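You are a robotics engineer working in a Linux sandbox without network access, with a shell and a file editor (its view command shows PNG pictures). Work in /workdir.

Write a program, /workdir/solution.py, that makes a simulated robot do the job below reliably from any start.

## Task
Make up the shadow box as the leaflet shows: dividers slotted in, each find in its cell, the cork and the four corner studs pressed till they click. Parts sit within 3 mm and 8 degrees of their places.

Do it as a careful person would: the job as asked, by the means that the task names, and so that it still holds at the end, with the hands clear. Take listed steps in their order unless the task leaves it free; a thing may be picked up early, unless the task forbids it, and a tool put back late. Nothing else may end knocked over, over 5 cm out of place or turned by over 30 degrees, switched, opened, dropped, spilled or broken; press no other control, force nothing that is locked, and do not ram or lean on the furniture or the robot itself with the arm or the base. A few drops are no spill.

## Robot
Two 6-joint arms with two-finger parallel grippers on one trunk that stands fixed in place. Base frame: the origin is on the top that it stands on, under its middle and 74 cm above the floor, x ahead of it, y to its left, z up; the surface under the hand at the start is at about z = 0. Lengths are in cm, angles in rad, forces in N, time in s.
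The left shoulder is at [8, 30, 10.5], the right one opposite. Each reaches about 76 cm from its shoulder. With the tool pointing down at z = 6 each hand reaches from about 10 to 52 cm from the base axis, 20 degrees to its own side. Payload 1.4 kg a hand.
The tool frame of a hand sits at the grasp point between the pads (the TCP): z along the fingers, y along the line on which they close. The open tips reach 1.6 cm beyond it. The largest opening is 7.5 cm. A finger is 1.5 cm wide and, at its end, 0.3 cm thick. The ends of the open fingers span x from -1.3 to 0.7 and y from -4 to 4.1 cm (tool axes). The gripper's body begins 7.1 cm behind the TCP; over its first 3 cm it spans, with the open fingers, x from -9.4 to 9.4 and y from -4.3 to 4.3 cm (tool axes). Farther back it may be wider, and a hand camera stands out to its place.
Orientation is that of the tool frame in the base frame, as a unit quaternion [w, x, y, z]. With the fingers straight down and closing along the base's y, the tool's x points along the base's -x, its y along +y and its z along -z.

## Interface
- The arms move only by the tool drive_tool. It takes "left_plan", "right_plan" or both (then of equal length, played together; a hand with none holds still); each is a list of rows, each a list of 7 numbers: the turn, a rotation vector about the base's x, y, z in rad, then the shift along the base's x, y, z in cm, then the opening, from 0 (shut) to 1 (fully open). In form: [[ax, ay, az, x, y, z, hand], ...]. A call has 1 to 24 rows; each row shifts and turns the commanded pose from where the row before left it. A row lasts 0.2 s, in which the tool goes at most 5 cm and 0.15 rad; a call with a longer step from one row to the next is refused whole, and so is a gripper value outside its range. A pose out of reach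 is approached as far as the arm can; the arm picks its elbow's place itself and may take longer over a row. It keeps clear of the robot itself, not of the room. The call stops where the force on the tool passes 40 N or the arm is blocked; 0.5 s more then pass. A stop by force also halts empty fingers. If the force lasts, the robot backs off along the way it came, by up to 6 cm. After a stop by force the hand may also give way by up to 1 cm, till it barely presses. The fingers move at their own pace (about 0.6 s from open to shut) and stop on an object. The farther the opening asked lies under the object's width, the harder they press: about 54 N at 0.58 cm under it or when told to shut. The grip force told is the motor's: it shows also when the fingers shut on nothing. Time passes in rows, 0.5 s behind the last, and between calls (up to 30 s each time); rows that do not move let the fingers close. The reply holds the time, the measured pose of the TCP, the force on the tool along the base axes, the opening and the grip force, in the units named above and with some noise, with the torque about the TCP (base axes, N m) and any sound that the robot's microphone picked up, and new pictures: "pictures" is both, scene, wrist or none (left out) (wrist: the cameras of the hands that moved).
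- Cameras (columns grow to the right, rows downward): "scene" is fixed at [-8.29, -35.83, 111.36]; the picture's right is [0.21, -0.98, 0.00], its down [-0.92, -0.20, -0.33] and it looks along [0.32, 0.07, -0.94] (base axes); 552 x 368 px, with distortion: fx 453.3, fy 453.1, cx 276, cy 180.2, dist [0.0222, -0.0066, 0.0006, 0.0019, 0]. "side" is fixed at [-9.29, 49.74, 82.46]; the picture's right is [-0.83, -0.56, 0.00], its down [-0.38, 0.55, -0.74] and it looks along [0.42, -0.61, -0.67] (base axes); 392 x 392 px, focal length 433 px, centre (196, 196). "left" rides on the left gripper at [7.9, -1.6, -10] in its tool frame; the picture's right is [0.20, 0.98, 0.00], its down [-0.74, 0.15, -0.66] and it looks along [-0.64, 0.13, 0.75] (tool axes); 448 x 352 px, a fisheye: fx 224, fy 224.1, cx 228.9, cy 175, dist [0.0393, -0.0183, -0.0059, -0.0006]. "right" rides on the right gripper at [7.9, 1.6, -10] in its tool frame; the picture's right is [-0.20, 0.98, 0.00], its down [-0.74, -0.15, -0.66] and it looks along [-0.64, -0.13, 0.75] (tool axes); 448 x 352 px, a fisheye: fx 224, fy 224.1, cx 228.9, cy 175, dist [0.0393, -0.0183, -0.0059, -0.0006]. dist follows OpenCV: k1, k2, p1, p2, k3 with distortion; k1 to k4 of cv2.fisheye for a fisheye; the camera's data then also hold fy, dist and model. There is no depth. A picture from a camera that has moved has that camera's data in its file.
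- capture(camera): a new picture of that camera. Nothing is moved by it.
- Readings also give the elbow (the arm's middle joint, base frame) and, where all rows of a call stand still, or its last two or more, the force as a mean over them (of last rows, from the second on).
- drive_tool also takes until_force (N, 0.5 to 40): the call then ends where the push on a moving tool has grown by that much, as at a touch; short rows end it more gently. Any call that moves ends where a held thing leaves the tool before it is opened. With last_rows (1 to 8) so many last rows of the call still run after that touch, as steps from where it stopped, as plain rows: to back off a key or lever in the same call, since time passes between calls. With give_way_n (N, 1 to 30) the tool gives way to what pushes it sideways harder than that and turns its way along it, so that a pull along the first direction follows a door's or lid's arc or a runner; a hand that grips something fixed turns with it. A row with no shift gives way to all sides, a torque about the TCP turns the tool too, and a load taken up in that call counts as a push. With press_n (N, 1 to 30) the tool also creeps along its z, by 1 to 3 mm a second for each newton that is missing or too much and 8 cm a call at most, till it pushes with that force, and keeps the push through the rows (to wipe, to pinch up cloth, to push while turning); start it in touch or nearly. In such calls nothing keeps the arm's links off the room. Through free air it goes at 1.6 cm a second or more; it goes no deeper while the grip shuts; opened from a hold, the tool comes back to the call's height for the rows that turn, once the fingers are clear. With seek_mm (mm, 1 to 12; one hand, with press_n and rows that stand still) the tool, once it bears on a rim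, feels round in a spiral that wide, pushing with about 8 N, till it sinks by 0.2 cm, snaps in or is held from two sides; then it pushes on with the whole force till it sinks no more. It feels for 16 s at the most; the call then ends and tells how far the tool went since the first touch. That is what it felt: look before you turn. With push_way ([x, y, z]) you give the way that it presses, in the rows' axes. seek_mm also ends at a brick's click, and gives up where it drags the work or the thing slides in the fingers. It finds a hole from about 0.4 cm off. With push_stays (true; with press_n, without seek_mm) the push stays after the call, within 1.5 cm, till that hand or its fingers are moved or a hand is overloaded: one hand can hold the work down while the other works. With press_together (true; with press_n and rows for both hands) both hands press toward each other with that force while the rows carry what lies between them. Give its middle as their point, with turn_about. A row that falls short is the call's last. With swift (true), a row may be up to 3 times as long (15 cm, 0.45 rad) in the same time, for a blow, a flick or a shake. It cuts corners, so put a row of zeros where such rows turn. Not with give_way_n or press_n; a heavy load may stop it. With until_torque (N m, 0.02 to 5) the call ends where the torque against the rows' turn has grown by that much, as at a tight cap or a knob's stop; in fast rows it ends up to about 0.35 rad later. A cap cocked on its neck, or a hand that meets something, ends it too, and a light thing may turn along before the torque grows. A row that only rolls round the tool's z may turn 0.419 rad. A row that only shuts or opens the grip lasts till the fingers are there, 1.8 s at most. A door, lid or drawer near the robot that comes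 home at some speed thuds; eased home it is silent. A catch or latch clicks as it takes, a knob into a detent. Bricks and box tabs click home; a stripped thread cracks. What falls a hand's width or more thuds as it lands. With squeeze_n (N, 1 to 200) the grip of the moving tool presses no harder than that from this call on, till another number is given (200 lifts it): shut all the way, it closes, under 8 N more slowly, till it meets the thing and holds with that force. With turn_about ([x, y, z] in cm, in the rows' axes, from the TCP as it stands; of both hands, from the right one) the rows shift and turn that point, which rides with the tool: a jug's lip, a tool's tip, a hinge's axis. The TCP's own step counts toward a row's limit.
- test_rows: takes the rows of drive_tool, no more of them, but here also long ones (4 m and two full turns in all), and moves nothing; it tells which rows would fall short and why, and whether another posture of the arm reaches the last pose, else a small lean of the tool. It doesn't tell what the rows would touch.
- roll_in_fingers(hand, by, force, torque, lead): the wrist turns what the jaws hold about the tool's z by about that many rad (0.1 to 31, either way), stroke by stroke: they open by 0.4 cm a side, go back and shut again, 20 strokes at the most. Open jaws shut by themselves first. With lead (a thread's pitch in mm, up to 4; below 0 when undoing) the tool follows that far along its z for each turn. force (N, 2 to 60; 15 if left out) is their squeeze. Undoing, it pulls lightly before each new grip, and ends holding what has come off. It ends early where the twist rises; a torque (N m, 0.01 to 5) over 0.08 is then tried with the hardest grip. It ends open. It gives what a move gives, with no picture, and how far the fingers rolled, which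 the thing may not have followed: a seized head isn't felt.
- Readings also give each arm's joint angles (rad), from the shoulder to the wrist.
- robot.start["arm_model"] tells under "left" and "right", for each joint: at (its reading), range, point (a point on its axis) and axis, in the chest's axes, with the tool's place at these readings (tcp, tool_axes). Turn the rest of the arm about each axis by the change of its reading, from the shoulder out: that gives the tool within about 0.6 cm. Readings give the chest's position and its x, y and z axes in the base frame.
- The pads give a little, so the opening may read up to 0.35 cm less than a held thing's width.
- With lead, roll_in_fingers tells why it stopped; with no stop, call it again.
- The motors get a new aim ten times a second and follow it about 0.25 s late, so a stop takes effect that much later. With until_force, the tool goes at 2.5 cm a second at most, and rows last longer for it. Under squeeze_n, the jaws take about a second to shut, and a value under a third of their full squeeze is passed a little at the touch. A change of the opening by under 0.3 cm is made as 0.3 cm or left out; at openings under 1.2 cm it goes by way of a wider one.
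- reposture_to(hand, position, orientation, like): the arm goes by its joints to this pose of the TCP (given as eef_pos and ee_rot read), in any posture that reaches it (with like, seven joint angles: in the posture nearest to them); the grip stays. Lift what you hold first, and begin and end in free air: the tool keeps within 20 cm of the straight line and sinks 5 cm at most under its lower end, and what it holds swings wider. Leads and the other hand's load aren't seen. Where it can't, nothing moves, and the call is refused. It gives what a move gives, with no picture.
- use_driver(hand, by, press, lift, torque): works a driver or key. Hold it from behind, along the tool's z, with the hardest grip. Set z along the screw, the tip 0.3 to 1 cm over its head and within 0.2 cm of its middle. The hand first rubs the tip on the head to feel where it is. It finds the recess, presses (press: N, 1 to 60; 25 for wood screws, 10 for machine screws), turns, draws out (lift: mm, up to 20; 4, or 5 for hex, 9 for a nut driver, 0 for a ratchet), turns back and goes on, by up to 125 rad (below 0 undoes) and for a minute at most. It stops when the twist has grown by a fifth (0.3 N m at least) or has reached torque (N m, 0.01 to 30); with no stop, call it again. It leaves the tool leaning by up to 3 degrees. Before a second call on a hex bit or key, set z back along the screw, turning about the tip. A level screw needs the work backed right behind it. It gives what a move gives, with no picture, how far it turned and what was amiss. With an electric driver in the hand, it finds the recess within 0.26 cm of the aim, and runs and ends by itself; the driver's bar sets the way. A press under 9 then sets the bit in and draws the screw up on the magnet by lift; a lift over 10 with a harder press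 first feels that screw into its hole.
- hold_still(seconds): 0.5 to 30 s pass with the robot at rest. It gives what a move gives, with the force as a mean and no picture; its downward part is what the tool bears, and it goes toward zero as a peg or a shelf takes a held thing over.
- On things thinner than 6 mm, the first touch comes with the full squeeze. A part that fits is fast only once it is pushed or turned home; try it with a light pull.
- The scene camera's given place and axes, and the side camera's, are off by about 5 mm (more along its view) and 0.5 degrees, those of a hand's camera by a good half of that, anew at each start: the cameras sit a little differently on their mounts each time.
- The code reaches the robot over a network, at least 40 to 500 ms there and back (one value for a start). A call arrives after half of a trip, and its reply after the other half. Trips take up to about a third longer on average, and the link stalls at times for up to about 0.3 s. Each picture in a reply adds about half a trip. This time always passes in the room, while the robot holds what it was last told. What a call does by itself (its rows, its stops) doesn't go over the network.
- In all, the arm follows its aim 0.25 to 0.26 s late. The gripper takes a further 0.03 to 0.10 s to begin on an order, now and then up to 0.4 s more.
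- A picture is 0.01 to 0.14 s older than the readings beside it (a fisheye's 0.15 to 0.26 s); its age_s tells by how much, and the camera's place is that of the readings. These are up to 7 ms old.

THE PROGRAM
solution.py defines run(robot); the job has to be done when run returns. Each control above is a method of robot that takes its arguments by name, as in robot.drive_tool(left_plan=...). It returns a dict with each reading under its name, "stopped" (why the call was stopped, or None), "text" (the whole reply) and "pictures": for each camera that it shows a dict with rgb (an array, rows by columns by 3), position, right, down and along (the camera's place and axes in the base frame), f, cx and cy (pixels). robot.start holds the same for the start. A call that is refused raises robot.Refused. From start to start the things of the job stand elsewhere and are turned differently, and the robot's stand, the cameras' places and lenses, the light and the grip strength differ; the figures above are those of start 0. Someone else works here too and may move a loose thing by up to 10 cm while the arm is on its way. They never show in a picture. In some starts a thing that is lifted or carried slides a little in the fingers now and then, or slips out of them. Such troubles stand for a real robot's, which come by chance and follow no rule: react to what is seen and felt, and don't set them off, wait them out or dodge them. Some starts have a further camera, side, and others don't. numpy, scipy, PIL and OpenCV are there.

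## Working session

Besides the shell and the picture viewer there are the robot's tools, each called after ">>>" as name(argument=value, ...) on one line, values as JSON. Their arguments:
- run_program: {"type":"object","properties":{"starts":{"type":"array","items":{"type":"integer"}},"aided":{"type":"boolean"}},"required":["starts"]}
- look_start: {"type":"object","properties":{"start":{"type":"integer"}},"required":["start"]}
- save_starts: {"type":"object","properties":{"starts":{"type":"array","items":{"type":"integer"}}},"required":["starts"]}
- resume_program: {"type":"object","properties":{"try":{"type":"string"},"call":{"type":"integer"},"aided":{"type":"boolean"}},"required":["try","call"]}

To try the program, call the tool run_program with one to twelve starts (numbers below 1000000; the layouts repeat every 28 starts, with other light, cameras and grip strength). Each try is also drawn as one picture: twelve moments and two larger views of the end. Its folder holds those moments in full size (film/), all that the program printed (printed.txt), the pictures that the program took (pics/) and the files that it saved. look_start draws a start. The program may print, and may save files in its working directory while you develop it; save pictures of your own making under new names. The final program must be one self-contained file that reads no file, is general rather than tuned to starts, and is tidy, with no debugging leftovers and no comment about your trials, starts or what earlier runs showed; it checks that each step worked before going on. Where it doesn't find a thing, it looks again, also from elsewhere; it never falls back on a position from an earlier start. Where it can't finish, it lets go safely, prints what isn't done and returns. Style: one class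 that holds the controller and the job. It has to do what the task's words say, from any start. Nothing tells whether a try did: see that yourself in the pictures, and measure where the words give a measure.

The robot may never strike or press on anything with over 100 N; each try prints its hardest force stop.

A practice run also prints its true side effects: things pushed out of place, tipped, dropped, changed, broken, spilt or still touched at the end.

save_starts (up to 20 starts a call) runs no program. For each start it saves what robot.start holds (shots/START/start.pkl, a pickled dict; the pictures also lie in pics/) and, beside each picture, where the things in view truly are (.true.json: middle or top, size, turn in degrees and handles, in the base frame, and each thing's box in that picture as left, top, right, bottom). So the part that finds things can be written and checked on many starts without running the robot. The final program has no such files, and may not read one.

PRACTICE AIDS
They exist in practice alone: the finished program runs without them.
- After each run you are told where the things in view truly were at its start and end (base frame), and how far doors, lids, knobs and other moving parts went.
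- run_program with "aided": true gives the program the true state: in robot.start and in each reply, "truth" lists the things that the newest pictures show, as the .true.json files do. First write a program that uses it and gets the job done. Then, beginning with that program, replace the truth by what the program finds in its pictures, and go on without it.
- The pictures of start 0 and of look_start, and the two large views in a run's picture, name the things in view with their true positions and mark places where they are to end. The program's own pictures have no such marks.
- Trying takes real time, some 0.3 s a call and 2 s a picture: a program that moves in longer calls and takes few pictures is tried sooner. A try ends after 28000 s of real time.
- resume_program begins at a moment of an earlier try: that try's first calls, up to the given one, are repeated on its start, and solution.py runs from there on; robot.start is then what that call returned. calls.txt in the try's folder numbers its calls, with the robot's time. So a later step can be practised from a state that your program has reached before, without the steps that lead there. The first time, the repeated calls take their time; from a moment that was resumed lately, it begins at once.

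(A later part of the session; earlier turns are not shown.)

View /workdir/v/a.png

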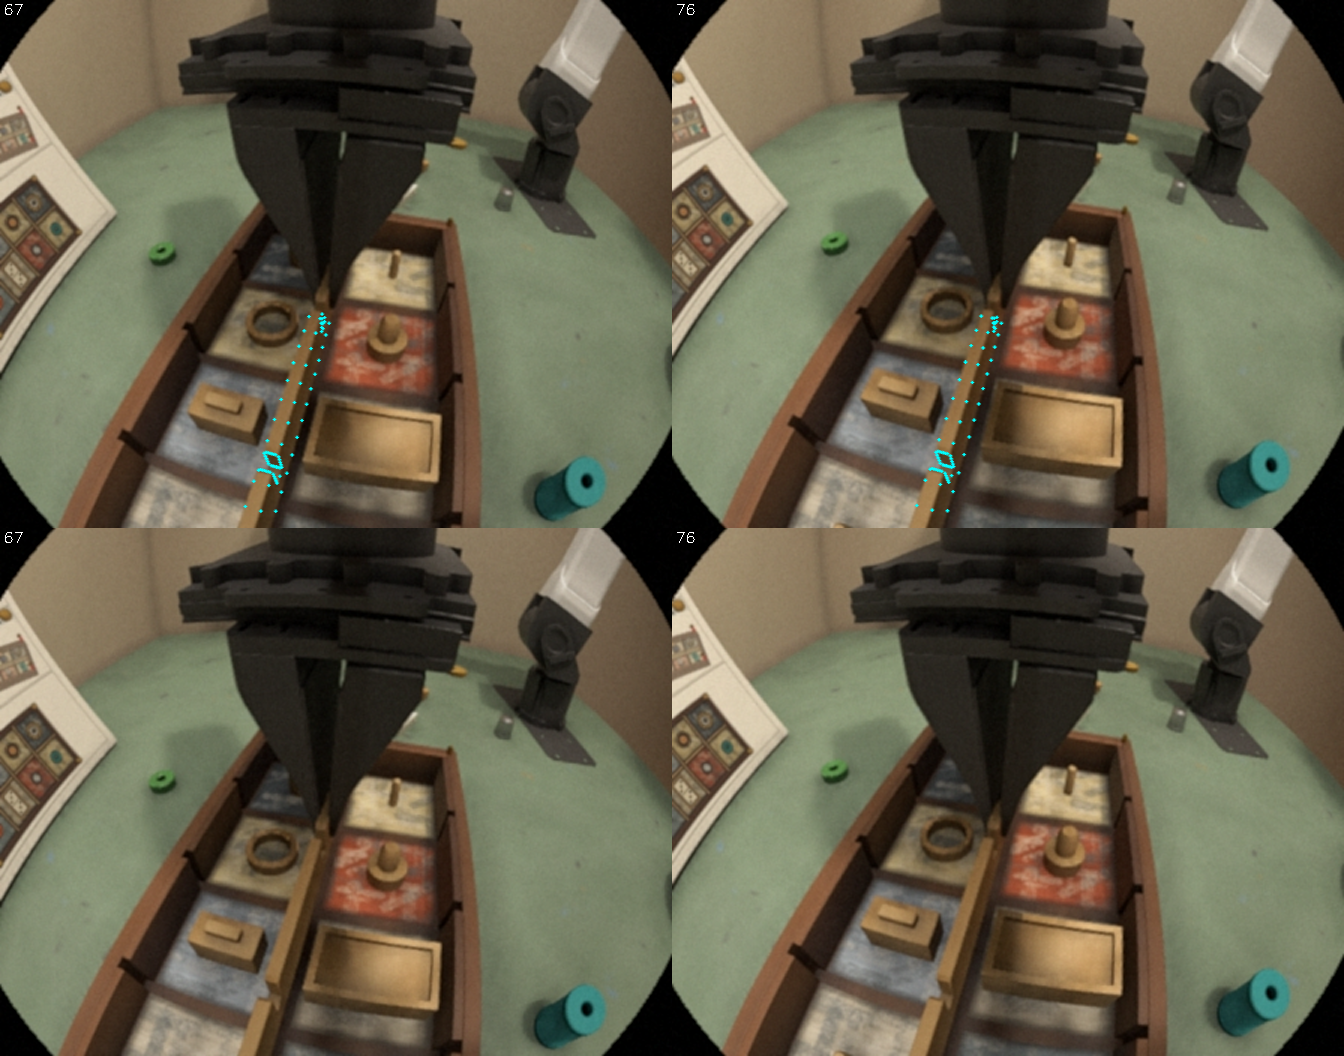

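>>> run_program(starts=[216,217,218,219,220,221,222,223,224,225,226,227])

```text
start 216: the program ran to its end; ended at 1080 s after 538 calls; force stops 0; side effects: none; picture: runs/035_start216/film.png
truly, at the start (base frame, cm): shadow box middle [22.7, -13.4, 2.1], turned -90.0 degrees; red spool middle [12.9, -36.4, 1.4], turned 11.0 degrees; teal spool middle [41.2, -52.2, 1.4], turned 143.0 degrees; tiny bottle middle [37.2, -7.4, 1.6], turned -112.0 degrees; large cog middle [4.6, -17.1, 0.4], turned -90.0 degrees; small cog middle [34.5, -28.3, 0.4], turned 12.0 degrees; large disc bead middle [33.1, -39.1, 0.4], turned -67.0 degrees; small disc bead middle [40.6, -32.3, 0.4], turned -123.0 degrees; domino middle [0.7, -46.7, 0.5], turned 76.0 degrees; resin mask middle [21.1, -33.0, 0.5], turned -41.0 degrees; thimble middle [44.7, -46.5, 1.1], turned -39.0 degrees; long divider middle [16.5, 13.3, 1.8], turned -90.0 degrees; short divider middle [21.0, 13.3, 1.8], turned -90.0 degrees; short divider middle [25.5, 13.3, 1.8], turned -90.0 degrees; short divider middle [30.0, 13.3, 1.8], turned -90.0 degrees; cork middle [36.4, -32.6, 0.7], turned -121.0 degrees
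truly, at the end (base frame, cm): shadow box middle [25.0, -15.3, 2.1], turned -89.0 degrees; red spool middle [28.0, -6.3, 2.0], turned 163.0 degrees; teal spool middle [22.0, -24.4, 2.0], turned 110.0 degrees; tiny bottle middle [28.2, -18.3, 2.2], turned -65.0 degrees; large cog middle [28.2, -24.2, 2.6], turned -157.0 degrees; small cog middle [28.2, -24.2, 3.4], turned 100.0 degrees; large disc bead middle [21.7, -6.3, 2.6], turned 40.0 degrees; small disc bead middle [21.7, -6.3, 3.4], turned -1.0 degrees; domino middle [21.6, -12.4, 2.8], turned -89.0 degrees; resin mask middle [28.1, -12.2, 2.9], turned -89.0 degrees; thimble middle [21.9, -18.4, 2.7], turned 37.0 degrees; long divider middle [25.0, -15.3, 1.9], turned -89.0 degrees; short divider middle [25.1, -21.3, 1.9], turned -179.0 degrees; short divider middle [24.9, -9.3, 1.9], turned 1.0 degrees; short divider middle [25.0, -15.3, 1.9], turned -179.0 degrees; cork middle [28.2, -18.3, 3.9], turned -105.0 degrees
missing 0 [] unseen [] loose []

start 217: the program ran to its end; ended at 562 s after 278 calls; force stops 0; side effects: none; picture: runs/035_start217/film.png
truly, at the start (base frame, cm): shadow box middle [27.8, 20.3, 2.1], turned -88.0 degrees; red spool middle [16.3, 24.7, 1.4], turned -31.0 degrees; teal spool middle [14.6, -12.8, 1.4], turned 109.0 degrees; tiny bottle middle [16.4, 0.5, 1.6], turned -56.0 degrees; large cog middle [53.3, -10.6, 0.4], turned -89.0 degrees; small cog middle [29.4, -11.6, 0.4], turned -156.0 degrees; large disc bead middle [8.0, -14.6, 0.4], turned -109.0 degrees; small disc bead middle [30.2, -5.8, 0.4], turned -107.0 degrees; domino middle [24.1, 2.4, 0.5], turned 133.0 degrees; resin mask middle [42.2, -10.3, 0.5], turned -90.0 degrees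; thimble middle [38.9, 20.4, 1.1], turned 144.0 degrees; long divider middle [21.5, 48.3, 1.8], turned -90.0 degrees; short divider middle [26.0, 48.3, 1.8], turned -90.0 degrees; short divider middle [30.5, 48.3, 1.8], turned -90.0 degrees; short divider middle [35.0, 48.3, 1.8], turned -90.0 degrees; cork middle [40.2, 14.7, 0.7], turned 22.0 degrees
truly, at the end (base frame, cm): shadow box middle [27.8, 20.3, 2.1], turned -88.0 degrees; red spool middle [30.6, 29.4, 2.0], turned -75.0 degrees; teal spool middle [25.1, 11.2, 2.0], turned -160.0 degrees; tiny bottle middle [31.1, 17.5, 2.2], turned -69.0 degrees; large cog middle [53.3, -10.6, 0.4], turned -89.0 degrees; small cog middle [29.4, -11.6, 0.4], turned -156.0 degrees; large disc bead middle [24.2, 29.2, 2.6], turned 59.0 degrees; small disc bead middle [30.2, -5.8, 0.4], turned -107.0 degrees; domino middle [24.1, 2.4, 0.5], turned 133.0 degrees; resin mask middle [42.2, -10.3, 0.5], turned -90.0 degrees; thimble middle [38.9, 20.4, 1.1], turned 144.0 degrees; long divider middle [27.8, 20.3, 1.9], turned 92.0 degrees; short divider middle [28.1, 14.4, 1.9], turned -178.0 degrees; short divider middle [27.8, 20.4, 1.9], turned -178.0 degrees; short divider middle [27.6, 26.3, 1.9], turned -178.0 degrees; cork middle [31.1, 17.5, 3.9], turned 39.0 degrees
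missing 10 ['large cog'] unseen [] loose []

start 218: the program ran to its end; ended at 1039 s after 574 calls; force stops 0; side effects: none; picture: runs/035_start218/film.png
truly, at the start (base frame, cm): shadow box middle [26.8, 10.6, 2.1], turned -83.0 degrees; red spool middle [11.4, 7.0, 1.4], turned -118.0 degrees; teal spool middle [32.9, -36.4, 1.4], turned 57.0 degrees; tiny bottle middle [14.0, -11.3, 1.6], turned 66.0 degrees; large cog middle [6.1, -16.3, 0.4], turned 26.0 degrees; small cog middle [8.6, -2.3, 0.4], turned -68.0 degrees; large disc bead middle [39.5, -12.3, 0.4], turned -75.0 degrees; small disc bead middle [38.9, -5.5, 0.4], turned -48.0 degrees; domino middle [28.5, -17.7, 0.5], turned -109.0 degrees; resin mask middle [51.1, -17.7, 0.5], turned -22.0 degrees; thimble middle [39.7, 28.3, 1.1], turned -112.0 degrees; long divider middle [22.7, 38.3, 1.8], turned -92.0 degrees; short divider middle [26.0, 38.3, 1.8], turned -90.0 degrees; short divider middle [30.5, 38.3, 1.8], turned -90.0 degrees; short divider middle [35.0, 38.3, 1.8], turned -90.0 degrees; cork middle [19.0, -28.6, 0.7], turned 74.0 degrees
truly, at the end (base frame, cm): shadow box middle [26.8, 10.6, 2.1], turned -83.0 degrees; red spool middle [28.8, 19.9, 2.0], turned -35.0 degrees; teal spool middle [24.7, 1.2, 2.0], turned 79.0 degrees; tiny bottle middle [30.3, 8.0, 2.2], turned -17.0 degrees; large cog middle [31.0, 2.0, 2.6], turned -82.0 degrees; small cog middle [30.9, 2.0, 3.4], turned 133.0 degrees; large disc bead middle [22.6, 19.1, 2.6], turned -38.0 degrees; small disc bead middle [22.6, 19.2, 3.4], turned 124.0 degrees; domino middle [23.0, 13.2, 2.8], turned -83.0 degrees; resin mask middle [29.6, 13.9, 2.9], turned -83.0 degrees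; thimble middle [24.0, 7.3, 2.7], turned -61.0 degrees; long divider middle [26.8, 10.6, 1.9], turned 97.0 degrees; short divider middle [27.5, 4.7, 1.9], turned -173.0 degrees; short divider middle [26.8, 10.6, 1.9], turned -173.0 degrees; short divider middle [26.1, 16.6, 1.9], turned -173.0 degrees; cork middle [30.3, 8.0, 3.9], turned 169.0 degrees
missing 0 [] unseen [] loose []

start 219: the program ran to its end; ended at 823 s after 469 calls; force stops 0; side effects: none; picture: runs/035_start219/film.png
truly, at the start (base frame, cm): shadow box middle [28.0, 0.0, 2.1], turned -90.0 degrees; red spool middle [23.4, -32.0, 1.4], turned -180.0 degrees; teal spool middle [35.7, -30.6, 1.4], turned -148.0 degrees; tiny bottle middle [38.8, -13.5, 1.6], turned 17.0 degrees; large cog middle [40.0, -0.3, 0.4], turned 26.0 degrees; small cog middle [9.4, -11.9, 0.4], turned 156.0 degrees; large disc bead middle [13.3, -46.7, 0.4], turned -137.0 degrees; small disc bead middle [22.3, -22.4, 0.4], turned 68.0 degrees; domino middle [33.3, -18.1, 0.5], turned 86.0 degrees; resin mask middle [36.6, -37.2, 0.5], turned -164.0 degrees; thimble middle [13.2, -5.5, 1.1], turned -106.0 degrees; long divider middle [21.5, 28.3, 1.8], turned -90.0 degrees; short divider middle [26.0, 28.3, 1.8], turned -90.0 degrees; short divider middle [30.5, 28.3, 1.8], turned -90.0 degrees; short divider middle [35.0, 28.3, 1.8], turned -90.0 degrees; cork middle [30.9, -26.7, 0.7], turned -129.0 degrees
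truly, at the end (base frame, cm): shadow box middle [28.0, 0.0, 2.1], turned -90.0 degrees; red spool middle [31.2, 9.0, 2.0], turned -153.0 degrees; teal spool middle [24.8, -9.0, 2.0], turned -147.0 degrees; tiny bottle middle [31.2, -3.0, 2.2], turned 77.0 degrees; large cog middle [31.1, -9.0, 2.6], turned 39.0 degrees; small cog middle [31.2, -9.0, 3.4], turned 127.0 degrees; large disc bead middle [24.8, 9.0, 2.6], turned 12.0 degrees; small disc bead middle [24.9, 9.1, 3.4], turned 67.0 degrees; domino middle [24.9, 3.0, 2.7], turned 90.0 degrees; resin mask middle [31.2, 3.0, 2.9], turned -90.0 degrees; thimble middle [24.8, -3.1, 2.7], turned 178.0 degrees; long divider middle [28.0, 0.1, 1.9], turned -90.0 degrees; short divider middle [28.0, 6.1, 1.9], turned 0.0 degrees; short divider middle [28.0, 0.0, 1.9], turned 0.0 degrees; short divider middle [28.0, -5.9, 1.9], turned 0.0 degrees; cork middle [31.2, -3.0, 3.9], turned -87.0 degrees
missing 0 [] unseen [] loose []

start 220: the program ran to its end; ended at 970 s after 514 calls; force stops 0; side effects: none; picture: runs/035_start220/film.png
truly, at the start (base frame, cm): shadow box middle [31.0, 9.2, 2.1], turned -165.0 degrees; red spool middle [7.6, -5.7, 1.4], turned -179.0 degrees; teal spool middle [34.6, -35.3, 1.4], turned 61.0 degrees; tiny bottle middle [28.0, -27.1, 1.6], turned -170.0 degrees; large cog middle [5.0, -15.7, 0.4], turned 15.0 degrees; small cog middle [17.0, -35.3, 0.4], turned 18.0 degrees; large disc bead middle [36.9, -28.6, 0.4], turned -81.0 degrees; small disc bead middle [39.9, -34.3, 0.4], turned -43.0 degrees; domino middle [26.2, -18.2, 0.5], turned -154.0 degrees; resin mask middle [35.1, -12.1, 0.5], turned -79.0 degrees; thimble middle [31.2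, 26.4, 1.1], turned -143.0 degrees; long divider middle [23.0, 38.5, 1.8], turned -94.0 degrees; short divider middle [26.0, 38.3, 1.8], turned -90.0 degrees; short divider middle [30.5, 38.3, 1.8], turned -90.0 degrees; short divider middle [35.0, 38.3, 1.8], turned -90.0 degrees; cork middle [25.6, -5.6, 0.7], turned 168.0 degrees
truly, at the end (base frame, cm): shadow box middle [31.0, 9.2, 2.1], turned -165.0 degrees; red spool middle [40.5, 8.5, 2.0], turned -167.0 degrees; teal spool middle [21.5, 10.0, 2.0], turned 178.0 degrees; tiny bottle middle [29.0, 5.4, 2.2], turned -172.0 degrees; large cog middle [23.1, 3.8, 2.6], turned 16.0 degrees; small cog middle [23.1, 3.8, 3.4], turned -92.0 degrees; large disc bead middle [38.9, 14.5, 2.6], turned -21.0 degrees; small disc bead middle [38.9, 14.6, 3.4], turned 30.0 degrees; domino middle [33.1, 13.0, 2.7], turned -165.0 degrees; resin mask middle [34.8, 6.9, 2.9], turned -165.0 degrees; thimble middle [27.3, 11.5, 2.7], turned 156.0 degrees; long divider middle [31.0, 9.2, 1.9], turned -165.0 degrees; short divider middle [25.2, 7.7, 1.9], turned 105.0 degrees; short divider middle [31.0, 9.2, 1.9], turned 105.0 degrees; short divider middle [36.8, 10.8, 1.9], turned 105.0 degrees; cork middle [29.0, 5.4, 3.9], turned -135.0 degrees
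missing 0 [] unseen [] loose []

start 221: the program ran to its end; ended at 1170 s after 654 calls; force stops 0; side effects: none; picture: runs/035_start221/film.png
truly, at the start (base frame, cm): shadow box middle [31.4, 12.4, 2.1], turned -93.0 degrees; red spool middle [34.0, -22.4, 1.4], turned -61.0 degrees; teal spool middle [44.7, -17.5, 1.4], turned -4.0 degrees; tiny bottle middle [32.6, -4.2, 1.6], turned -90.0 degrees; large cog middle [24.3, -18.1, 0.4], turned -58.0 degrees; small cog middle [45.3, 0.8, 0.4], turned 105.0 degrees; large disc bead middle [24.0, -10.8, 0.4], turned -92.0 degrees; small disc bead middle [35.6, -30.3, 0.4], turned 128.0 degrees; domino middle [18.7, 5.6, 0.5], turned 149.0 degrees; resin mask middle [11.3, 10.3, 0.5], turned -10.0 degrees; thimble middle [13.5, -9.7, 1.1], turned 145.0 degrees; long divider middle [21.5, 38.3, 1.8], turned -90.0 degrees; short divider middle [26.0, 38.3, 1.8], turned -90.0 degrees; short divider middle [30.5, 38.3, 1.8], turned -90.0 degrees; short divider middle [35.0, 38.3, 1.8], turned -90.0 degrees; cork middle [29.5, -9.1, 0.7], turned -109.0 degrees
truly, at the end (base frame, cm): shadow box middle [31.5, 12.4, 2.1], turned -93.0 degrees; red spool middle [35.0, 21.3, 2.0], turned -4.0 degrees; teal spool middle [27.9, 3.5, 2.0], turned 70.0 degrees; tiny bottle middle [34.5, 9.3, 2.2], turned -123.0 degrees; large cog middle [34.2, 3.2, 2.6], turned -40.0 degrees; small cog middle [34.2, 3.3, 3.4], turned 53.0 degrees; large disc bead middle [28.7, 21.6, 2.6], turned -19.0 degrees; small disc bead middle [28.8, 21.6, 3.4], turned -160.0 degrees; domino middle [28.5, 15.6, 2.7], turned -93.0 degrees; resin mask middle [34.7, 15.2, 2.9], turned -92.0 degrees; thimble middle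 [28.2, 9.7, 2.7], turned -83.0 degrees; long divider middle [31.5, 12.4, 1.9], turned 87.0 degrees; short divider middle [31.4, 12.5, 1.9], turned 177.0 degrees; short divider middle [31.8, 18.4, 1.9], turned 177.0 degrees; short divider middle [31.1, 6.5, 1.9], turned 177.0 degrees; cork middle [34.5, 9.3, 3.9], turned -82.0 degrees
missing 0 [] unseen [] loose []

start 222: the program ran to its end; ended at 929 s after 488 calls; force stops 0; side effects: none; picture: runs/035_start222/film.png
truly, at the start (base frame, cm): shadow box middle [24.0, 9.9, 2.1], turned -89.0 degrees; red spool middle [26.8, -8.1, 1.4], turned 56.0 degrees; teal spool middle [30.4, -22.2, 1.4], turned 118.0 degrees; tiny bottle middle [31.2, -11.8, 1.6], turned -9.0 degrees; large cog middle [22.3, -30.3, 0.4], turned 64.0 degrees; small cog middle [8.4, -12.6, 0.4], turned 30.0 degrees; large disc bead middle [42.6, -6.3, 0.4], turned -30.0 degrees; small disc bead middle [45.8, -22.7, 0.4], turned 149.0 degrees; domino middle [41.0, 1.8, 0.5], turned 91.0 degrees; resin mask middle [37.0, -7.1, 0.5], turned -13.0 degrees; thimble middle [9.6, 0.5, 1.1], turned -130.0 degrees; long divider middle [21.5, 38.3, 1.8], turned -90.0 degrees; short divider middle [26.0, 38.3, 1.8], turned -90.0 degrees; short divider middle [30.5, 38.3, 1.8], turned -90.0 degrees; short divider middle [35.0, 38.3, 1.8], turned -90.0 degrees; cork middle [43.0, -28.7, 0.7], turned -3.0 degrees
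truly, at the end (base frame, cm): shadow box middle [24.0, 9.9, 2.1], turned -89.0 degrees; red spool middle [27.0, 19.0, 2.0], turned 68.0 degrees; teal spool middle [21.1, 0.8, 2.0], turned 107.0 degrees; tiny bottle middle [27.3, 7.0, 2.2], turned -23.0 degrees; large cog middle [27.4, 0.9, 2.6], turned 169.0 degrees; small cog middle [27.4, 1.0, 3.4], turned 20.0 degrees; large disc bead middle [20.7, 18.8, 2.6], turned 31.0 degrees; small disc bead middle [20.7, 18.9, 3.4], turned -163.0 degrees; domino middle [20.8, 12.9, 2.7], turned 91.0 degrees; resin mask middle [27.2, 13.0, 2.9], turned -89.0 degrees; thimble middle [21.0, 6.8, 2.7], turned -173.0 degrees; long divider middle [24.0, 9.9, 1.9], turned 91.0 degrees; short divider middle [24.2, 4.0, 1.9], turned -179.0 degrees; short divider middle [24.1, 9.9, 1.9], turned -179.0 degrees; short divider middle [24.0, 16.0, 1.9], turned -179.0 degrees; cork middle [27.3, 7.0, 3.9], turned -18.0 degrees
missing 0 [] unseen [] loose []

start 223: the program ran to its end; ended at 924 s after 488 calls; force stops 0; side effects: none; picture: runs/035_start223/film.png
truly, at the start (base frame, cm): shadow box middle [26.0, -26.3, 2.1], turned -56.0 degrees; red spool middle [67.6, -31.7, 1.4], turned -66.0 degrees; teal spool middle [48.7, -27.6, 1.4], turned -65.0 degrees; tiny bottle middle [49.5, -10.4, 1.6], turned 75.0 degrees; large cog middle [68.4, -38.3, 0.4], turned 117.0 degrees; small cog middle [62.5, -25.6, 0.4], turned -141.0 degrees; large disc bead middle [47.1, -33.6, 0.4], turned 56.0 degrees; small disc bead middle [45.1, -13.2, 0.4], turned 163.0 degrees; domino middle [35.0, -14.4, 0.5], turned -169.0 degrees; resin mask middle [39.6, -48.3, 0.5], turned -16.0 degrees; thimble middle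 [63.9, -42.1, 1.1], turned 135.0 degrees; long divider middle [10.4, 0.8, 1.8], turned -48.0 degrees; short divider middle [12.5, 3.0, 1.8], turned -45.0 degrees; short divider middle [15.7, 6.2, 1.8], turned -45.0 degrees; short divider middle [18.9, 9.4, 1.8], turned -45.0 degrees; cork middle [41.2, -37.8, 0.7], turned -13.0 degrees
truly, at the end (base frame, cm): shadow box middle [25.9, -26.3, 2.1], turned -56.0 degrees; red spool middle [23.5, -17.2, 2.0], turned 24.0 degrees; teal spool middle [28.3, -35.6, 2.0], turned -86.0 degrees; tiny bottle middle [30.2, -27.1, 2.2], turned 77.0 degrees; large cog middle [33.6, -32.0, 2.6], turned 151.0 degrees; small cog middle [33.6, -32.1, 3.4], turned -128.0 degrees; large disc bead middle [18.3, -20.7, 2.6], turned 147.0 degrees; small disc bead middle [18.3, -20.7, 3.4], turned 166.0 degrees; domino middle [21.6, -25.6, 2.7], turned 124.0 degrees; resin mask middle [26.8, -22.1, 2.9], turned -56.0 degrees; thimble middle [24.9, -30.6, 2.7], turned 91.0 degrees; long divider middle [25.9, -26.3, 1.9], turned -56.0 degrees; short divider middle [29.3, -31.3, 1.9], turned -146.0 degrees; short divider middle [22.6, -21.3, 1.9], turned -146.0 degrees; short divider middle [25.9, -26.3, 1.9], turned -146.0 degrees; cork middle [30.2, -27.1, 3.9], turned 33.0 degrees
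missing 0 [] unseen [] loose []

start 224: the program ran to its end; ended at 974 s after 466 calls; force stops 0; side effects: none; picture: runs/035_start224/film.png
truly, at the start (base frame, cm): shadow box middle [27.9, -19.5, 2.1], turned -88.0 degrees; red spool middle [29.3, -36.9, 1.4], turned -178.0 degrees; teal spool middle [18.2, -36.5, 1.4], turned -89.0 degrees; tiny bottle middle [38.9, -15.5, 1.6], turned -158.0 degrees; large cog middle [48.0, -55.4, 0.4], turned -138.0 degrees; small cog middle [17.4, -43.7, 0.4], turned -81.0 degrees; large disc bead middle [31.9, -42.1, 0.4], turned 51.0 degrees; small disc bead middle [12.6, -66.0, 0.4], turned -165.0 degrees; domino middle [46.0, -65.8, 0.5], turned 180.0 degrees; resin mask middle [35.3, -63.5, 0.5], turned 118.0 degrees; thimble middle [23.2, -42.4, 1.1], turned -77.0 degrees; long divider middle [23.1, 8.6, 1.8], turned -89.0 degrees; short divider middle [26.0, 8.3, 1.8], turned -90.0 degrees; short divider middle [30.5, 8.3, 1.8], turned -90.0 degrees; short divider middle [35.0, 8.3, 1.8], turned -90.0 degrees; cork middle [50.2, -39.0, 0.7], turned 82.0 degrees
truly, at the end (base frame, cm): shadow box middle [27.9, -19.5, 2.1], turned -88.0 degrees; red spool middle [30.7, -10.5, 2.0], turned -160.0 degrees; teal spool middle [25.2, -28.7, 2.0], turned -11.0 degrees; tiny bottle middle [31.2, -22.4, 2.2], turned 144.0 degrees; large cog middle [31.4, -28.4, 2.6], turned -164.0 degrees; small cog middle [31.5, -28.4, 3.4], turned 21.0 degrees; large disc bead middle [24.4, -10.7, 2.6], turned 173.0 degrees; small disc bead middle [24.4, -10.7, 3.4], turned -41.0 degrees; domino middle [24.6, -16.6, 2.7], turned -88.0 degrees; resin mask middle [30.9, -16.4, 2.9], turned -88.0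 degrees; thimble middle [24.9, -22.8, 2.7], turned -44.0 degrees; long divider middle [27.9, -19.5, 1.9], turned -88.0 degrees; short divider middle [28.2, -25.5, 1.9], turned -178.0 degrees; short divider middle [27.9, -19.6, 1.9], turned -178.0 degrees; short divider middle [27.6, -13.6, 1.9], turned -178.0 degrees; cork middle [31.2, -22.4, 3.9], turned 131.0 degrees
missing 0 [] unseen [] loose []

start 225: the program ran to its end; ended at 963 s after 508 calls; force stops 0; side effects: none; picture: runs/035_start225/film.png
truly, at the start (base frame, cm): shadow box middle [27.8, -9.9, 2.1], turned -92.0 degrees; red spool middle [32.1, -44.3, 1.4], turned 150.0 degrees; teal spool middle [20.8, -27.9, 1.4], turned 121.0 degrees; tiny bottle middle [41.1, 4.2, 1.6], turned -145.0 degrees; large cog middle [31.4, -39.3, 0.4], turned -89.0 degrees; small cog middle [28.6, -50.9, 0.4], turned -105.0 degrees; large disc bead middle [11.4, -44.5, 0.4], turned 68.0 degrees; small disc bead middle [22.2, -35.6, 0.4], turned -174.0 degrees; domino middle [39.5, -9.2, 0.5], turned 63.0 degrees; resin mask middle [41.8, -17.1, 0.5], turned 170.0 degrees; thimble middle [15.9, -6.2, 1.1], turned 158.0 degrees; long divider middle [21.5, 18.3, 1.8], turned -90.0 degrees; short divider middle [26.0, 18.3, 1.8], turned -90.0 degrees; short divider middle [30.5, 18.3, 1.8], turned -90.0 degrees; short divider middle [35.0, 18.3, 1.8], turned -90.0 degrees; cork middle [16.5, -29.9, 0.7], turned -82.0 degrees
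truly, at the end (base frame, cm): shadow box middle [27.7, -9.9, 2.1], turned -92.0 degrees; red spool middle [31.3, -1.0, 2.0], turned 177.0 degrees; teal spool middle [24.3, -18.7, 2.0], turned 162.0 degrees; tiny bottle middle [30.8, -13.0, 2.2], turned 167.0 degrees; large cog middle [30.5, -19.0, 2.6], turned -16.0 degrees; small cog middle [30.5, -19.0, 3.4], turned -19.0 degrees; large disc bead middle [25.0, -0.7, 2.6], turned -176.0 degrees; small disc bead middle [25.0, -0.8, 3.4], turned -133.0 degrees; domino middle [24.7, -6.8, 2.7], turned 88.0 degrees; resin mask middle [31.0, -7.0, 2.9], turned -92.0 degrees; thimble middle [24.5, -12.8, 2.7], turned 79.0 degrees; long divider middle [27.7, -9.9, 1.9], turned -92.0 degrees; short divider middle [28.0, -3.8, 1.9], turned -2.0 degrees; short divider middle [27.8, -9.9, 1.9], turned -2.0 degrees; short divider middle [27.5, -15.8, 1.9], turned -2.0 degrees; cork middle [30.8, -13.0, 3.9], turned -42.0 degrees
missing 0 [] unseen [] loose []

start 226: the program ran to its end; ended at 1132 s after 586 calls; force stops 0; side effects: none; picture: runs/035_start226/film.png
truly, at the start (base frame, cm): shadow box middle [28.7, 10.5, 2.1], turned -92.0 degrees; red spool middle [26.5, -32.5, 1.4], turned -137.0 degrees; teal spool middle [50.0, -23.4, 1.4], turned -62.0 degrees; tiny bottle middle [39.7, 2.9, 1.6], turned 103.0 degrees; large cog middle [37.4, -7.5, 0.4], turned 106.0 degrees; small cog middle [40.4, 16.3, 0.4], turned -178.0 degrees; large disc bead middle [31.4, -26.9, 0.4], turned -2.0 degrees; small disc bead middle [30.2, -12.0, 0.4], turned 65.0 degrees; domino middle [5.0, -8.3, 0.5], turned 33.0 degrees; resin mask middle [12.8, -19.1, 0.5], turned -108.0 degrees; thimble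 middle [15.3, -1.9, 1.1], turned -98.0 degrees; long divider middle [21.5, 38.3, 1.8], turned -90.0 degrees; short divider middle [26.0, 38.3, 1.8], turned -90.0 degrees; short divider middle [30.5, 38.3, 1.8], turned -90.0 degrees; short divider middle [35.0, 38.3, 1.8], turned -90.0 degrees; cork middle [36.4, -23.9, 0.7], turned -25.0 degrees
truly, at the end (base frame, cm): shadow box middle [28.7, 10.5, 2.1], turned -92.0 degrees; red spool middle [32.1, 19.3, 2.0], turned -34.0 degrees; teal spool middle [25.3, 1.5, 2.0], turned 0.0 degrees; tiny bottle middle [31.8, 7.3, 2.2], turned -15.0 degrees; large cog middle [31.5, 1.3, 2.6], turned 116.0 degrees; small cog middle [31.5, 1.3, 3.4], turned 164.0 degrees; large disc bead middle [25.8, 19.5, 2.6], turned 73.0 degrees; small disc bead middle [25.8, 19.5, 3.4], turned 13.0 degrees; domino middle [25.5, 13.6, 2.8], turned -93.0 degrees; resin mask middle [31.9, 13.4, 2.9], turned -92.0 degrees; thimble middle [25.5, 7.6, 2.7], turned -36.0 degrees; long divider middle [28.7, 10.5, 1.9], turned 88.0 degrees; short divider middle [28.5, 4.5, 1.9], turned 178.0 degrees; short divider middle [28.7, 10.5, 1.9], turned 178.0 degrees; short divider middle [28.9, 16.5, 1.9], turned 178.0 degrees; cork middle [31.8, 7.3, 3.9], turned 6.0 degrees
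missing 0 [] unseen [] loose []

start 227: the program ran to its end; ended at 798 s after 394 calls; force stops 0; side effects: none; picture: runs/035_start227/film.png
truly, at the start (base frame, cm): shadow box middle [27.6, 14.9, 2.1], turned -90.0 degrees; red spool middle [15.5, -5.3, 1.4], turned 179.0 degrees; teal spool middle [36.4, -21.3, 1.4], turned -14.0 degrees; tiny bottle middle [16.0, 9.9, 1.6], turned 37.0 degrees; large cog middle [27.7, -16.5, 0.4], turned -53.0 degrees; small cog middle [8.7, 4.5, 0.4], turned 60.0 degrees; large disc bead middle [31.5, -3.1, 0.4], turned -15.0 degrees; small disc bead middle [14.3, -13.4, 0.4], turned 54.0 degrees; domino middle [5.7, -7.2, 0.5], turned -176.0 degrees; resin mask middle [37.3, -9.8, 0.5], turned 54.0 degrees; thimble middle [50.2, -6.9, 1.1], turned 161.0 degrees; long divider middle [22.9, 43.4, 1.8], turned -86.0 degrees; short divider middle [26.0, 43.3, 1.8], turned -90.0 degrees; short divider middle [30.5, 43.3, 1.8], turned -90.0 degrees; short divider middle [35.0, 43.3, 1.8], turned -90.0 degrees; cork middle [19.3, -22.1, 0.7], turned 24.0 degrees
truly, at the end (base frame, cm): shadow box middle [27.6, 14.9, 2.1], turned -90.0 degrees; red spool middle [30.7, 24.0, 2.0], turned -107.0 degrees; teal spool middle [24.4, 6.0, 2.0], turned 30.0 degrees; tiny bottle middle [30.7, 11.9, 2.2], turned 9.0 degrees; large cog middle [30.7, 5.9, 2.6], turned -39.0 degrees; small cog middle [30.7, 5.9, 3.4], turned 19.0 degrees; large disc bead middle [24.4, 24.0, 2.6], turned 31.0 degrees; small disc bead middle [24.4, 24.0, 3.4], turned 43.0 degrees; domino middle [5.7, -7.2, 0.5], turned -176.0 degrees; resin mask middle [39.7, -11.0, 0.5], turned 59.0 degrees; thimble middle [50.2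, -6.9, 1.1], turned 161.0 degrees; long divider middle [27.6, 15.0, 1.9], turned 90.0 degrees; short divider middle [27.6, 9.0, 1.9], turned 180.0 degrees; short divider middle [27.6, 15.0, 1.9], turned -180.0 degrees; short divider middle [27.5, 21.0, 1.9], turned -180.0 degrees; cork middle [30.7, 11.9, 3.9], turned -50.0 degrees
missing 7 ['thimble'] unseen [] loose []
```

```bash
cd /workdir; cp -r src src_035; python tools/sum.py 035 2>&1 | tail -30; wc -l src/*.py
```

```text
 #132 bottle right lean 10  cost 1.3 w2.0/4.0 lead 0 gap 12.0 from [49 -12] to [30 -28] | slid; taps1
 #175 red spool right lean 38  cost 4.8 w2.4/4.3 lead 0 gap 19.4 from [67 -34] to [23 -18] | taps1
 #244 large cog right lean 45  cost 6.3 w3.4/5.3 lead 0 gap 19.0 from [67 -40] to [33 -33] | slid
 #439 corner stud left lean 30  cost 6.3 w1.2/3.2 lead 3 gap 1.8 from [15 29] to [21 -2] relay | SET_DOWN
== 035_start224
 #189 cork right lean 30  cost 7.5 w1.6/3.6 lead 0 gap 18.2 from [50 -38] to [17 -62] relay | SET_DOWN
== 035_start225
 #77 short divider left lean 10 hold 1.6 cost 1.3 w0.4/2.4 lead 0 gap 10.2 from [26 18] to [28 -5] | w; w; taps2
 #118 short divider left lean 20 hold 1.6 cost 1.8 w0.4/2.4 lead 0 gap 14.5 from [31 18] to [28 -11] | w
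 #145 short divider left lean 20 hold 1.3 cost 2.7 w0.4/2.4 lead 0 gap 16.0 from [35 18] to [27 -16] | w; taps1
 #443 corner stud right lean 20  cost 1.9 w1.2/3.2 lead 0 gap 17.9 from [38 7] to [33 -23] | w; taps1
== 035_start226
 #187 red spool right lean 30  cost 2.8 w2.4/4.3 lead 0 gap 5.2 from [28 -32] to [31 20] | slid
 #228 large bead right lean 30  cost 3.0 w3.0/5.0 lead 0 gap 4.5 from [33 -26] to [25 20] | w; w; taps2
 #301 small cog left lean 0  cost 1.0 w2.2/4.2 lead 0 gap 13.7 from [40 18] to [31 2] | close False 0.0 0.3; pick False
 #311 small cog left lean 0  cost 1.0 w2.2/4.2 lead 0 gap 13.5 from [39 18] to [31 2] | LOOK_AGAIN; pick False
 #351 domino right lean 20  cost 2.8 w2.2/4.2 lead 0 gap 2.1 from [5 -9] to [25 14] | w; w; w; unseen
 #389 mask right lean 20  cost 5.1 w3.1/4.4 lead 0 gap 1.3 from [14 -19] to [11 0] relay | SET_DOWN
 #453 corner stud left lean 10  cost 1.5 w1.2/3.2 lead 0 gap 2.6 from [16 27] to [21 24] | unseen
 #509 corner stud left lean 10  cost 1.9 w1.2/3.2 lead 0 gap 15.3 from [46 49] to [35 -1] | insert False; deliver -> False; SET_DOWN
== 035_start227
 #96 short divider left lean 0 hold 1.5 cost 0.9 w0.4/2.4 lead 0 gap 16.8 from [30 44] to [28 15] | w
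 #276 small bead left lean 0  cost 1.5 w2.1/4.1 lead 0 gap 5.5 from [15 -13] to [25 24] | unseen
 #323 thimble left lean 20  cost 2.0 w1.8/3.8 lead 0 gap 16.5 from [38 -9] to [25 12] | close False 0.0 27.4; pick False
 #337 thimble right lean 10  cost 4.3 w1.8/3.8 lead 0 gap 17.7 from [38 -9] to [25 12] | pick False
 #342 thimble right lean 10  cost 2.3 w1.8/3.8 lead 0 gap 18.0 from [40 -9] to [25 12] | close False 2.94 23.7; pick False
 #352 thimble right lean 10  cost 4.4 w1.8/3.8 lead 0 gap 18.1 from [40 -10] to [25 12] | pick False
 #354 thimble right lean 10  cost 1.9 w1.8/3.8 lead 0 gap 18.0 from [41 -10] to [25 12] | close False 2.94 24.1; pick False
 #365 thimble left lean 30  cost 3.4 w1.8/3.8 lead 0 gap 18.5 from [40 -10] to [25 12] | close False 2.06 24.3; pick False
 #380 thimble right lean 20  cost 2.4 w1.8/3.8 lead 0 gap 17.1 from [39 -10] to [25 12] | close False 2.82 22.6; pick False
   106 src/a_geometry.py
   128 src/b_arm.py
   107 src/c_models.py
   146 src/d_vision.py
   227 src/e_things.py
   194 src/f_search.py
   464 src/m_job.py
   106 src/n_find.py
   153 src/o_plan.py
   157 src/p_pick.py
   275 src/q_put.py
   153 src/r_work.py
  2216 total
```

```bash
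cd /workdir; tail -40 runs/035_start217/log.txt | cut -c1-220; cat runs/035_start217/printed.txt | tail
```

```text
#240 t492   look_again -> None 
#240 t492 pick False
#240 t492 PLAN large cog right lean 20  cost 2.1 w3.4/5.3 lead 0 gap 18.8 from [51 -12] to [30 12] 
#243 t499  measure large cog 0.52 [-0.60 0.19 0.06 0.21]
#243 t499 pick False
#243 t499 PLAN large cog right lean 20  cost 2.2 w3.4/5.3 lead 0 gap 18.9 from [51 -12] to [30 12] 
#245 t501  measure large cog 0.48 [0.24 0.25 -0.17 -0.22]
#245 t501 LOOK_AGAIN
#245 t501   look_again -> None 
#245 t501 pick False
#245 t501 PLAN large cog right lean 20  cost 2.2 w3.4/5.3 lead 0 gap 19.1 from [51 -11] to [30 12] 
#247 t505  measure large cog 0.43 [0.53 -1.38 0.03 0.01]
#247 t505 LOOK_AGAIN
#251 t512   look_again -> None 
#251 t512 pick False
#251 t512 PLAN large cog right lean 20  cost 2.4 w3.4/5.3 lead 0 gap 19.5 from [51 -12] to [30 12] 
#254 t517  measure large cog 0.58 [0.60 -0.59 -0.18 -0.00]
#255 t520  settle True n 1 err [-0.10 0.14 -0.21] 
#256 t521  glide feel_table  err [-0.12 -0.11 -0.12] F [2 1 -1] 
#257 t522  glide feel_table  err [-0.04 -0.06 -0.01] F [2 0 1] 
#258 t524  glide feel_table  err [-0.05 -0.13 0.00] F [2 -1 -0] 
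#258 t524  table None
#260 t527  glide rise  err [-0.12 -0.16 0.06] F [-6 -2 -2] 
#260 t527 pick False
#260 t527 PLAN large cog right lean 20  cost 2.8 w3.4/5.3 lead 0 gap 19.8 from [52 -12] to [30 12] 
#262 t532 ANCHOR
#263 t533   anchor -> None 
#263 t533  measure large cog 0.70 [0.17 1.30 -0.28 -0.00]
#265 t538  settle True n 2 err [-0.13 -0.06 -0.57] 
#266 t539  glide feel_table  err [0.05 -0.09 0.00] F [2 1 1] 
#267 t540  glide feel_table  err [-0.02 -0.07 0.03] F [4 2 1] 
#268 t542  glide feel_table  err [0.02 -0.12 0.12] F [0 1 1] 
#268 t542  table None
#270 t545  glide rise  err [2.44 0.94 1.05] F [-8 -4 -4] 
#270 t545 pick False
#270 t545 PLAN large cog right lean 20  cost 2.3 w3.4/5.3 lead 0 gap 19.4 from [52 -11] to [30 12] 
#272 t547  measure large cog 0.39 [-1.99 0.43 -0.05 -0.10]
#272 t547 LOOK_AGAIN
#276 t556   look_again -> None 
#276 t556 pick False
missing 10 ['large cog'] unseen [] loose []
```

```bash
cd /workdir; grep -n "large cog" runs/035_start217/log.txt | head -8 | cut -c1-200; sed -n '/#21[0-9] /,/#243/p' runs/035_start217/log.txt | cut -c1-200 | head -70; ls runs/035_start217; ls runs/035_start217/pics | tail -40 | tr '\n' ' '
```

```text
220:#231 t474 PLAN large cog right lean 20  cost 2.1 w3.4/5.3 lead 0 gap 18.6 from [50 -12] to [30 12] 
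221:#236 t484  measure large cog 0.44 [0.36 -0.09 -0.10 0.01]
225:#240 t492 PLAN large cog right lean 20  cost 2.1 w3.4/5.3 lead 0 gap 18.8 from [51 -12] to [30 12] 
226:#243 t499  measure large cog 0.52 [-0.60 0.19 0.06 0.21]
228:#243 t499 PLAN large cog right lean 20  cost 2.2 w3.4/5.3 lead 0 gap 18.9 from [51 -12] to [30 12] 
229:#245 t501  measure large cog 0.48 [0.24 0.25 -0.17 -0.22]
233:#245 t501 PLAN large cog right lean 20  cost 2.2 w3.4/5.3 lead 0 gap 19.1 from [51 -11] to [30 12] 
234:#247 t505  measure large cog 0.43 [0.53 -1.38 0.03 0.01]
#210 t434  glide ease  err [-0.04 0.08 -0.10] F [1 -1 -1] 
#212 t436  glide rise  err [-0.05 0.12 -0.51] F [1 -2 -1] 
#212 t436  box share 0.89 n 495 [-0.09 -0.06 0.04] [-5 -2 0]
#212 t436 SEATED cork rating 0.78 share 0.78 n 29 [-0.06 -0.02 0.01] [19 3 0]
#212 t436 PLAN large bead left lean 30  cost 3.7 w3.0/4.3 lead 0 gap 1.3 from [6 -15] to [23 29] 
#214 t442  measure large bead 0.55 [0.25 0.08 0.44 0.00]
#215 t444  settle True n 1 err [0.11 0.04 0.09] 
#216 t446  glide feel_table  err [-0.03 0.13 1.27] F [0 1 9] 
#216 t446  table 0.72
#218 t450  settle True n 2 err [0.10 0.00 -0.03] 
#219 t453  close True 2.9 24.6 [0.00 0.00 0.03]
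#220 t454  glide rise  err [0.01 0.04 -0.79] F [0 0 -1] 
#220 t454  held merit 0.74 [-0.15 0.03 0.08] [-6 4 0]  
#220 t454 pick True
#223 t462  box share 0.91 n 268 [-0.20 0.24 -0.03] [7 5 -1]
#223 t462  held merit 0.80 [0.02 0.00 -0.02] [-10 3 -0]  
#224 t464  settle True n 1 err [0.03 -0.04 0.02] miss [0.04 0.05 2.44] -1
#225 t464  box share 0.90 n 243 [-0.08 0.04 -0.05] [2 6 2]
#225 t464  held merit 0.84 [0.02 0.00 -0.01] [-13 3 0]  miss [0.01 0.09 2.42] -2
#226 t467  settle True n 1 err [0.05 0.00 0.04] miss [-0.03 0.05 2.31] -3
#227 t469  glide lower_to  err [-0.09 0.03 -0.05] F [-0 -2 0] miss [0.01 -0.11 1.17] 1
#228 t470  glide work_in 3 err [-0.12 -0.05 -0.34] F [1 0 1] miss [0.11 -0.09 0.03] 3
#228 t470 insert True miss [0.11 -0.09 0.03] 3
#229 t471  glide ease  err [0.03 0.04 -0.02] F [-0 -0 2] 
#231 t474  glide rise  err [-0.04 0.04 -0.37] F [-0 0 -1] 
#231 t474  box share 0.91 n 243 [-0.03 0.07 -0.04] [4 4 1]
#231 t474 SEATED large bead rating 0.87 share 1.00 n 61 [0.00 -0.03 0.03] [9 35 0]
#231 t474 PLAN large cog right lean 20  cost 2.1 w3.4/5.3 lead 0 gap 18.6 from [50 -12] to [30 12] 
#236 t484  measure large cog 0.44 [0.36 -0.09 -0.10 0.01]
#236 t484 LOOK_AGAIN
#240 t492   look_again -> None 
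#240 t492 pick False
#240 t492 PLAN large cog right lean 20  cost 2.1 w3.4/5.3 lead 0 gap 18.8 from [51 -12] to [30 12] 
#243 t499  measure large cog 0.52 [-0.60 0.19 0.06 0.21]
calls.pkl
calls.txt
film
film.png
fits.pkl
log.txt
pics
printed.txt
snap_102_close.pkl
snap_115_plan.pkl
snap_121_close.pkl
snap_137_plan.pkl
snap_143_close.pkl
snap_153_plan.pkl
snap_162_close.pkl
snap_173_plan.pkl
snap_179_close.pkl
snap_191_plan.pkl
snap_197_close.pkl
snap_212_plan.pkl
snap_219_close.pkl
snap_231_plan.pkl
snap_240_plan.pkl
snap_243_plan.pkl
snap_245_plan.pkl
snap_251_plan.pkl
snap_260_plan.pkl
snap_270_plan.pkl
snap_49_plan.pkl
snap_49_stock.pkl
snap_59_close.pkl
snap_73_plan.pkl
snap_80_close.pkl
snap_93_plan.pkl
snap_95_plan.pkl
solution.py
269_left.json 269_left.png 274_right.json 274_right.png 276_right.json 276_right.png 278_right.json 278_right.png 281_right.json 281_right.png 284_right.json 284_right.png 286_right.json 286_right.png 288_right.json 288_right.png 290_right.json 290_right.png 293_right.json 293_right.png 295_right.json 295_right.png 296_right.json 296_right.png 297_right.json 297_right.png 302_right.json 302_right.png 306_right.json 306_right.png 307_right.json 307_right.png 308_right.json 308_right.png 312_right.json 312_right.png 314_right.json 314_right.png 316_right.json 316_right.png 
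```

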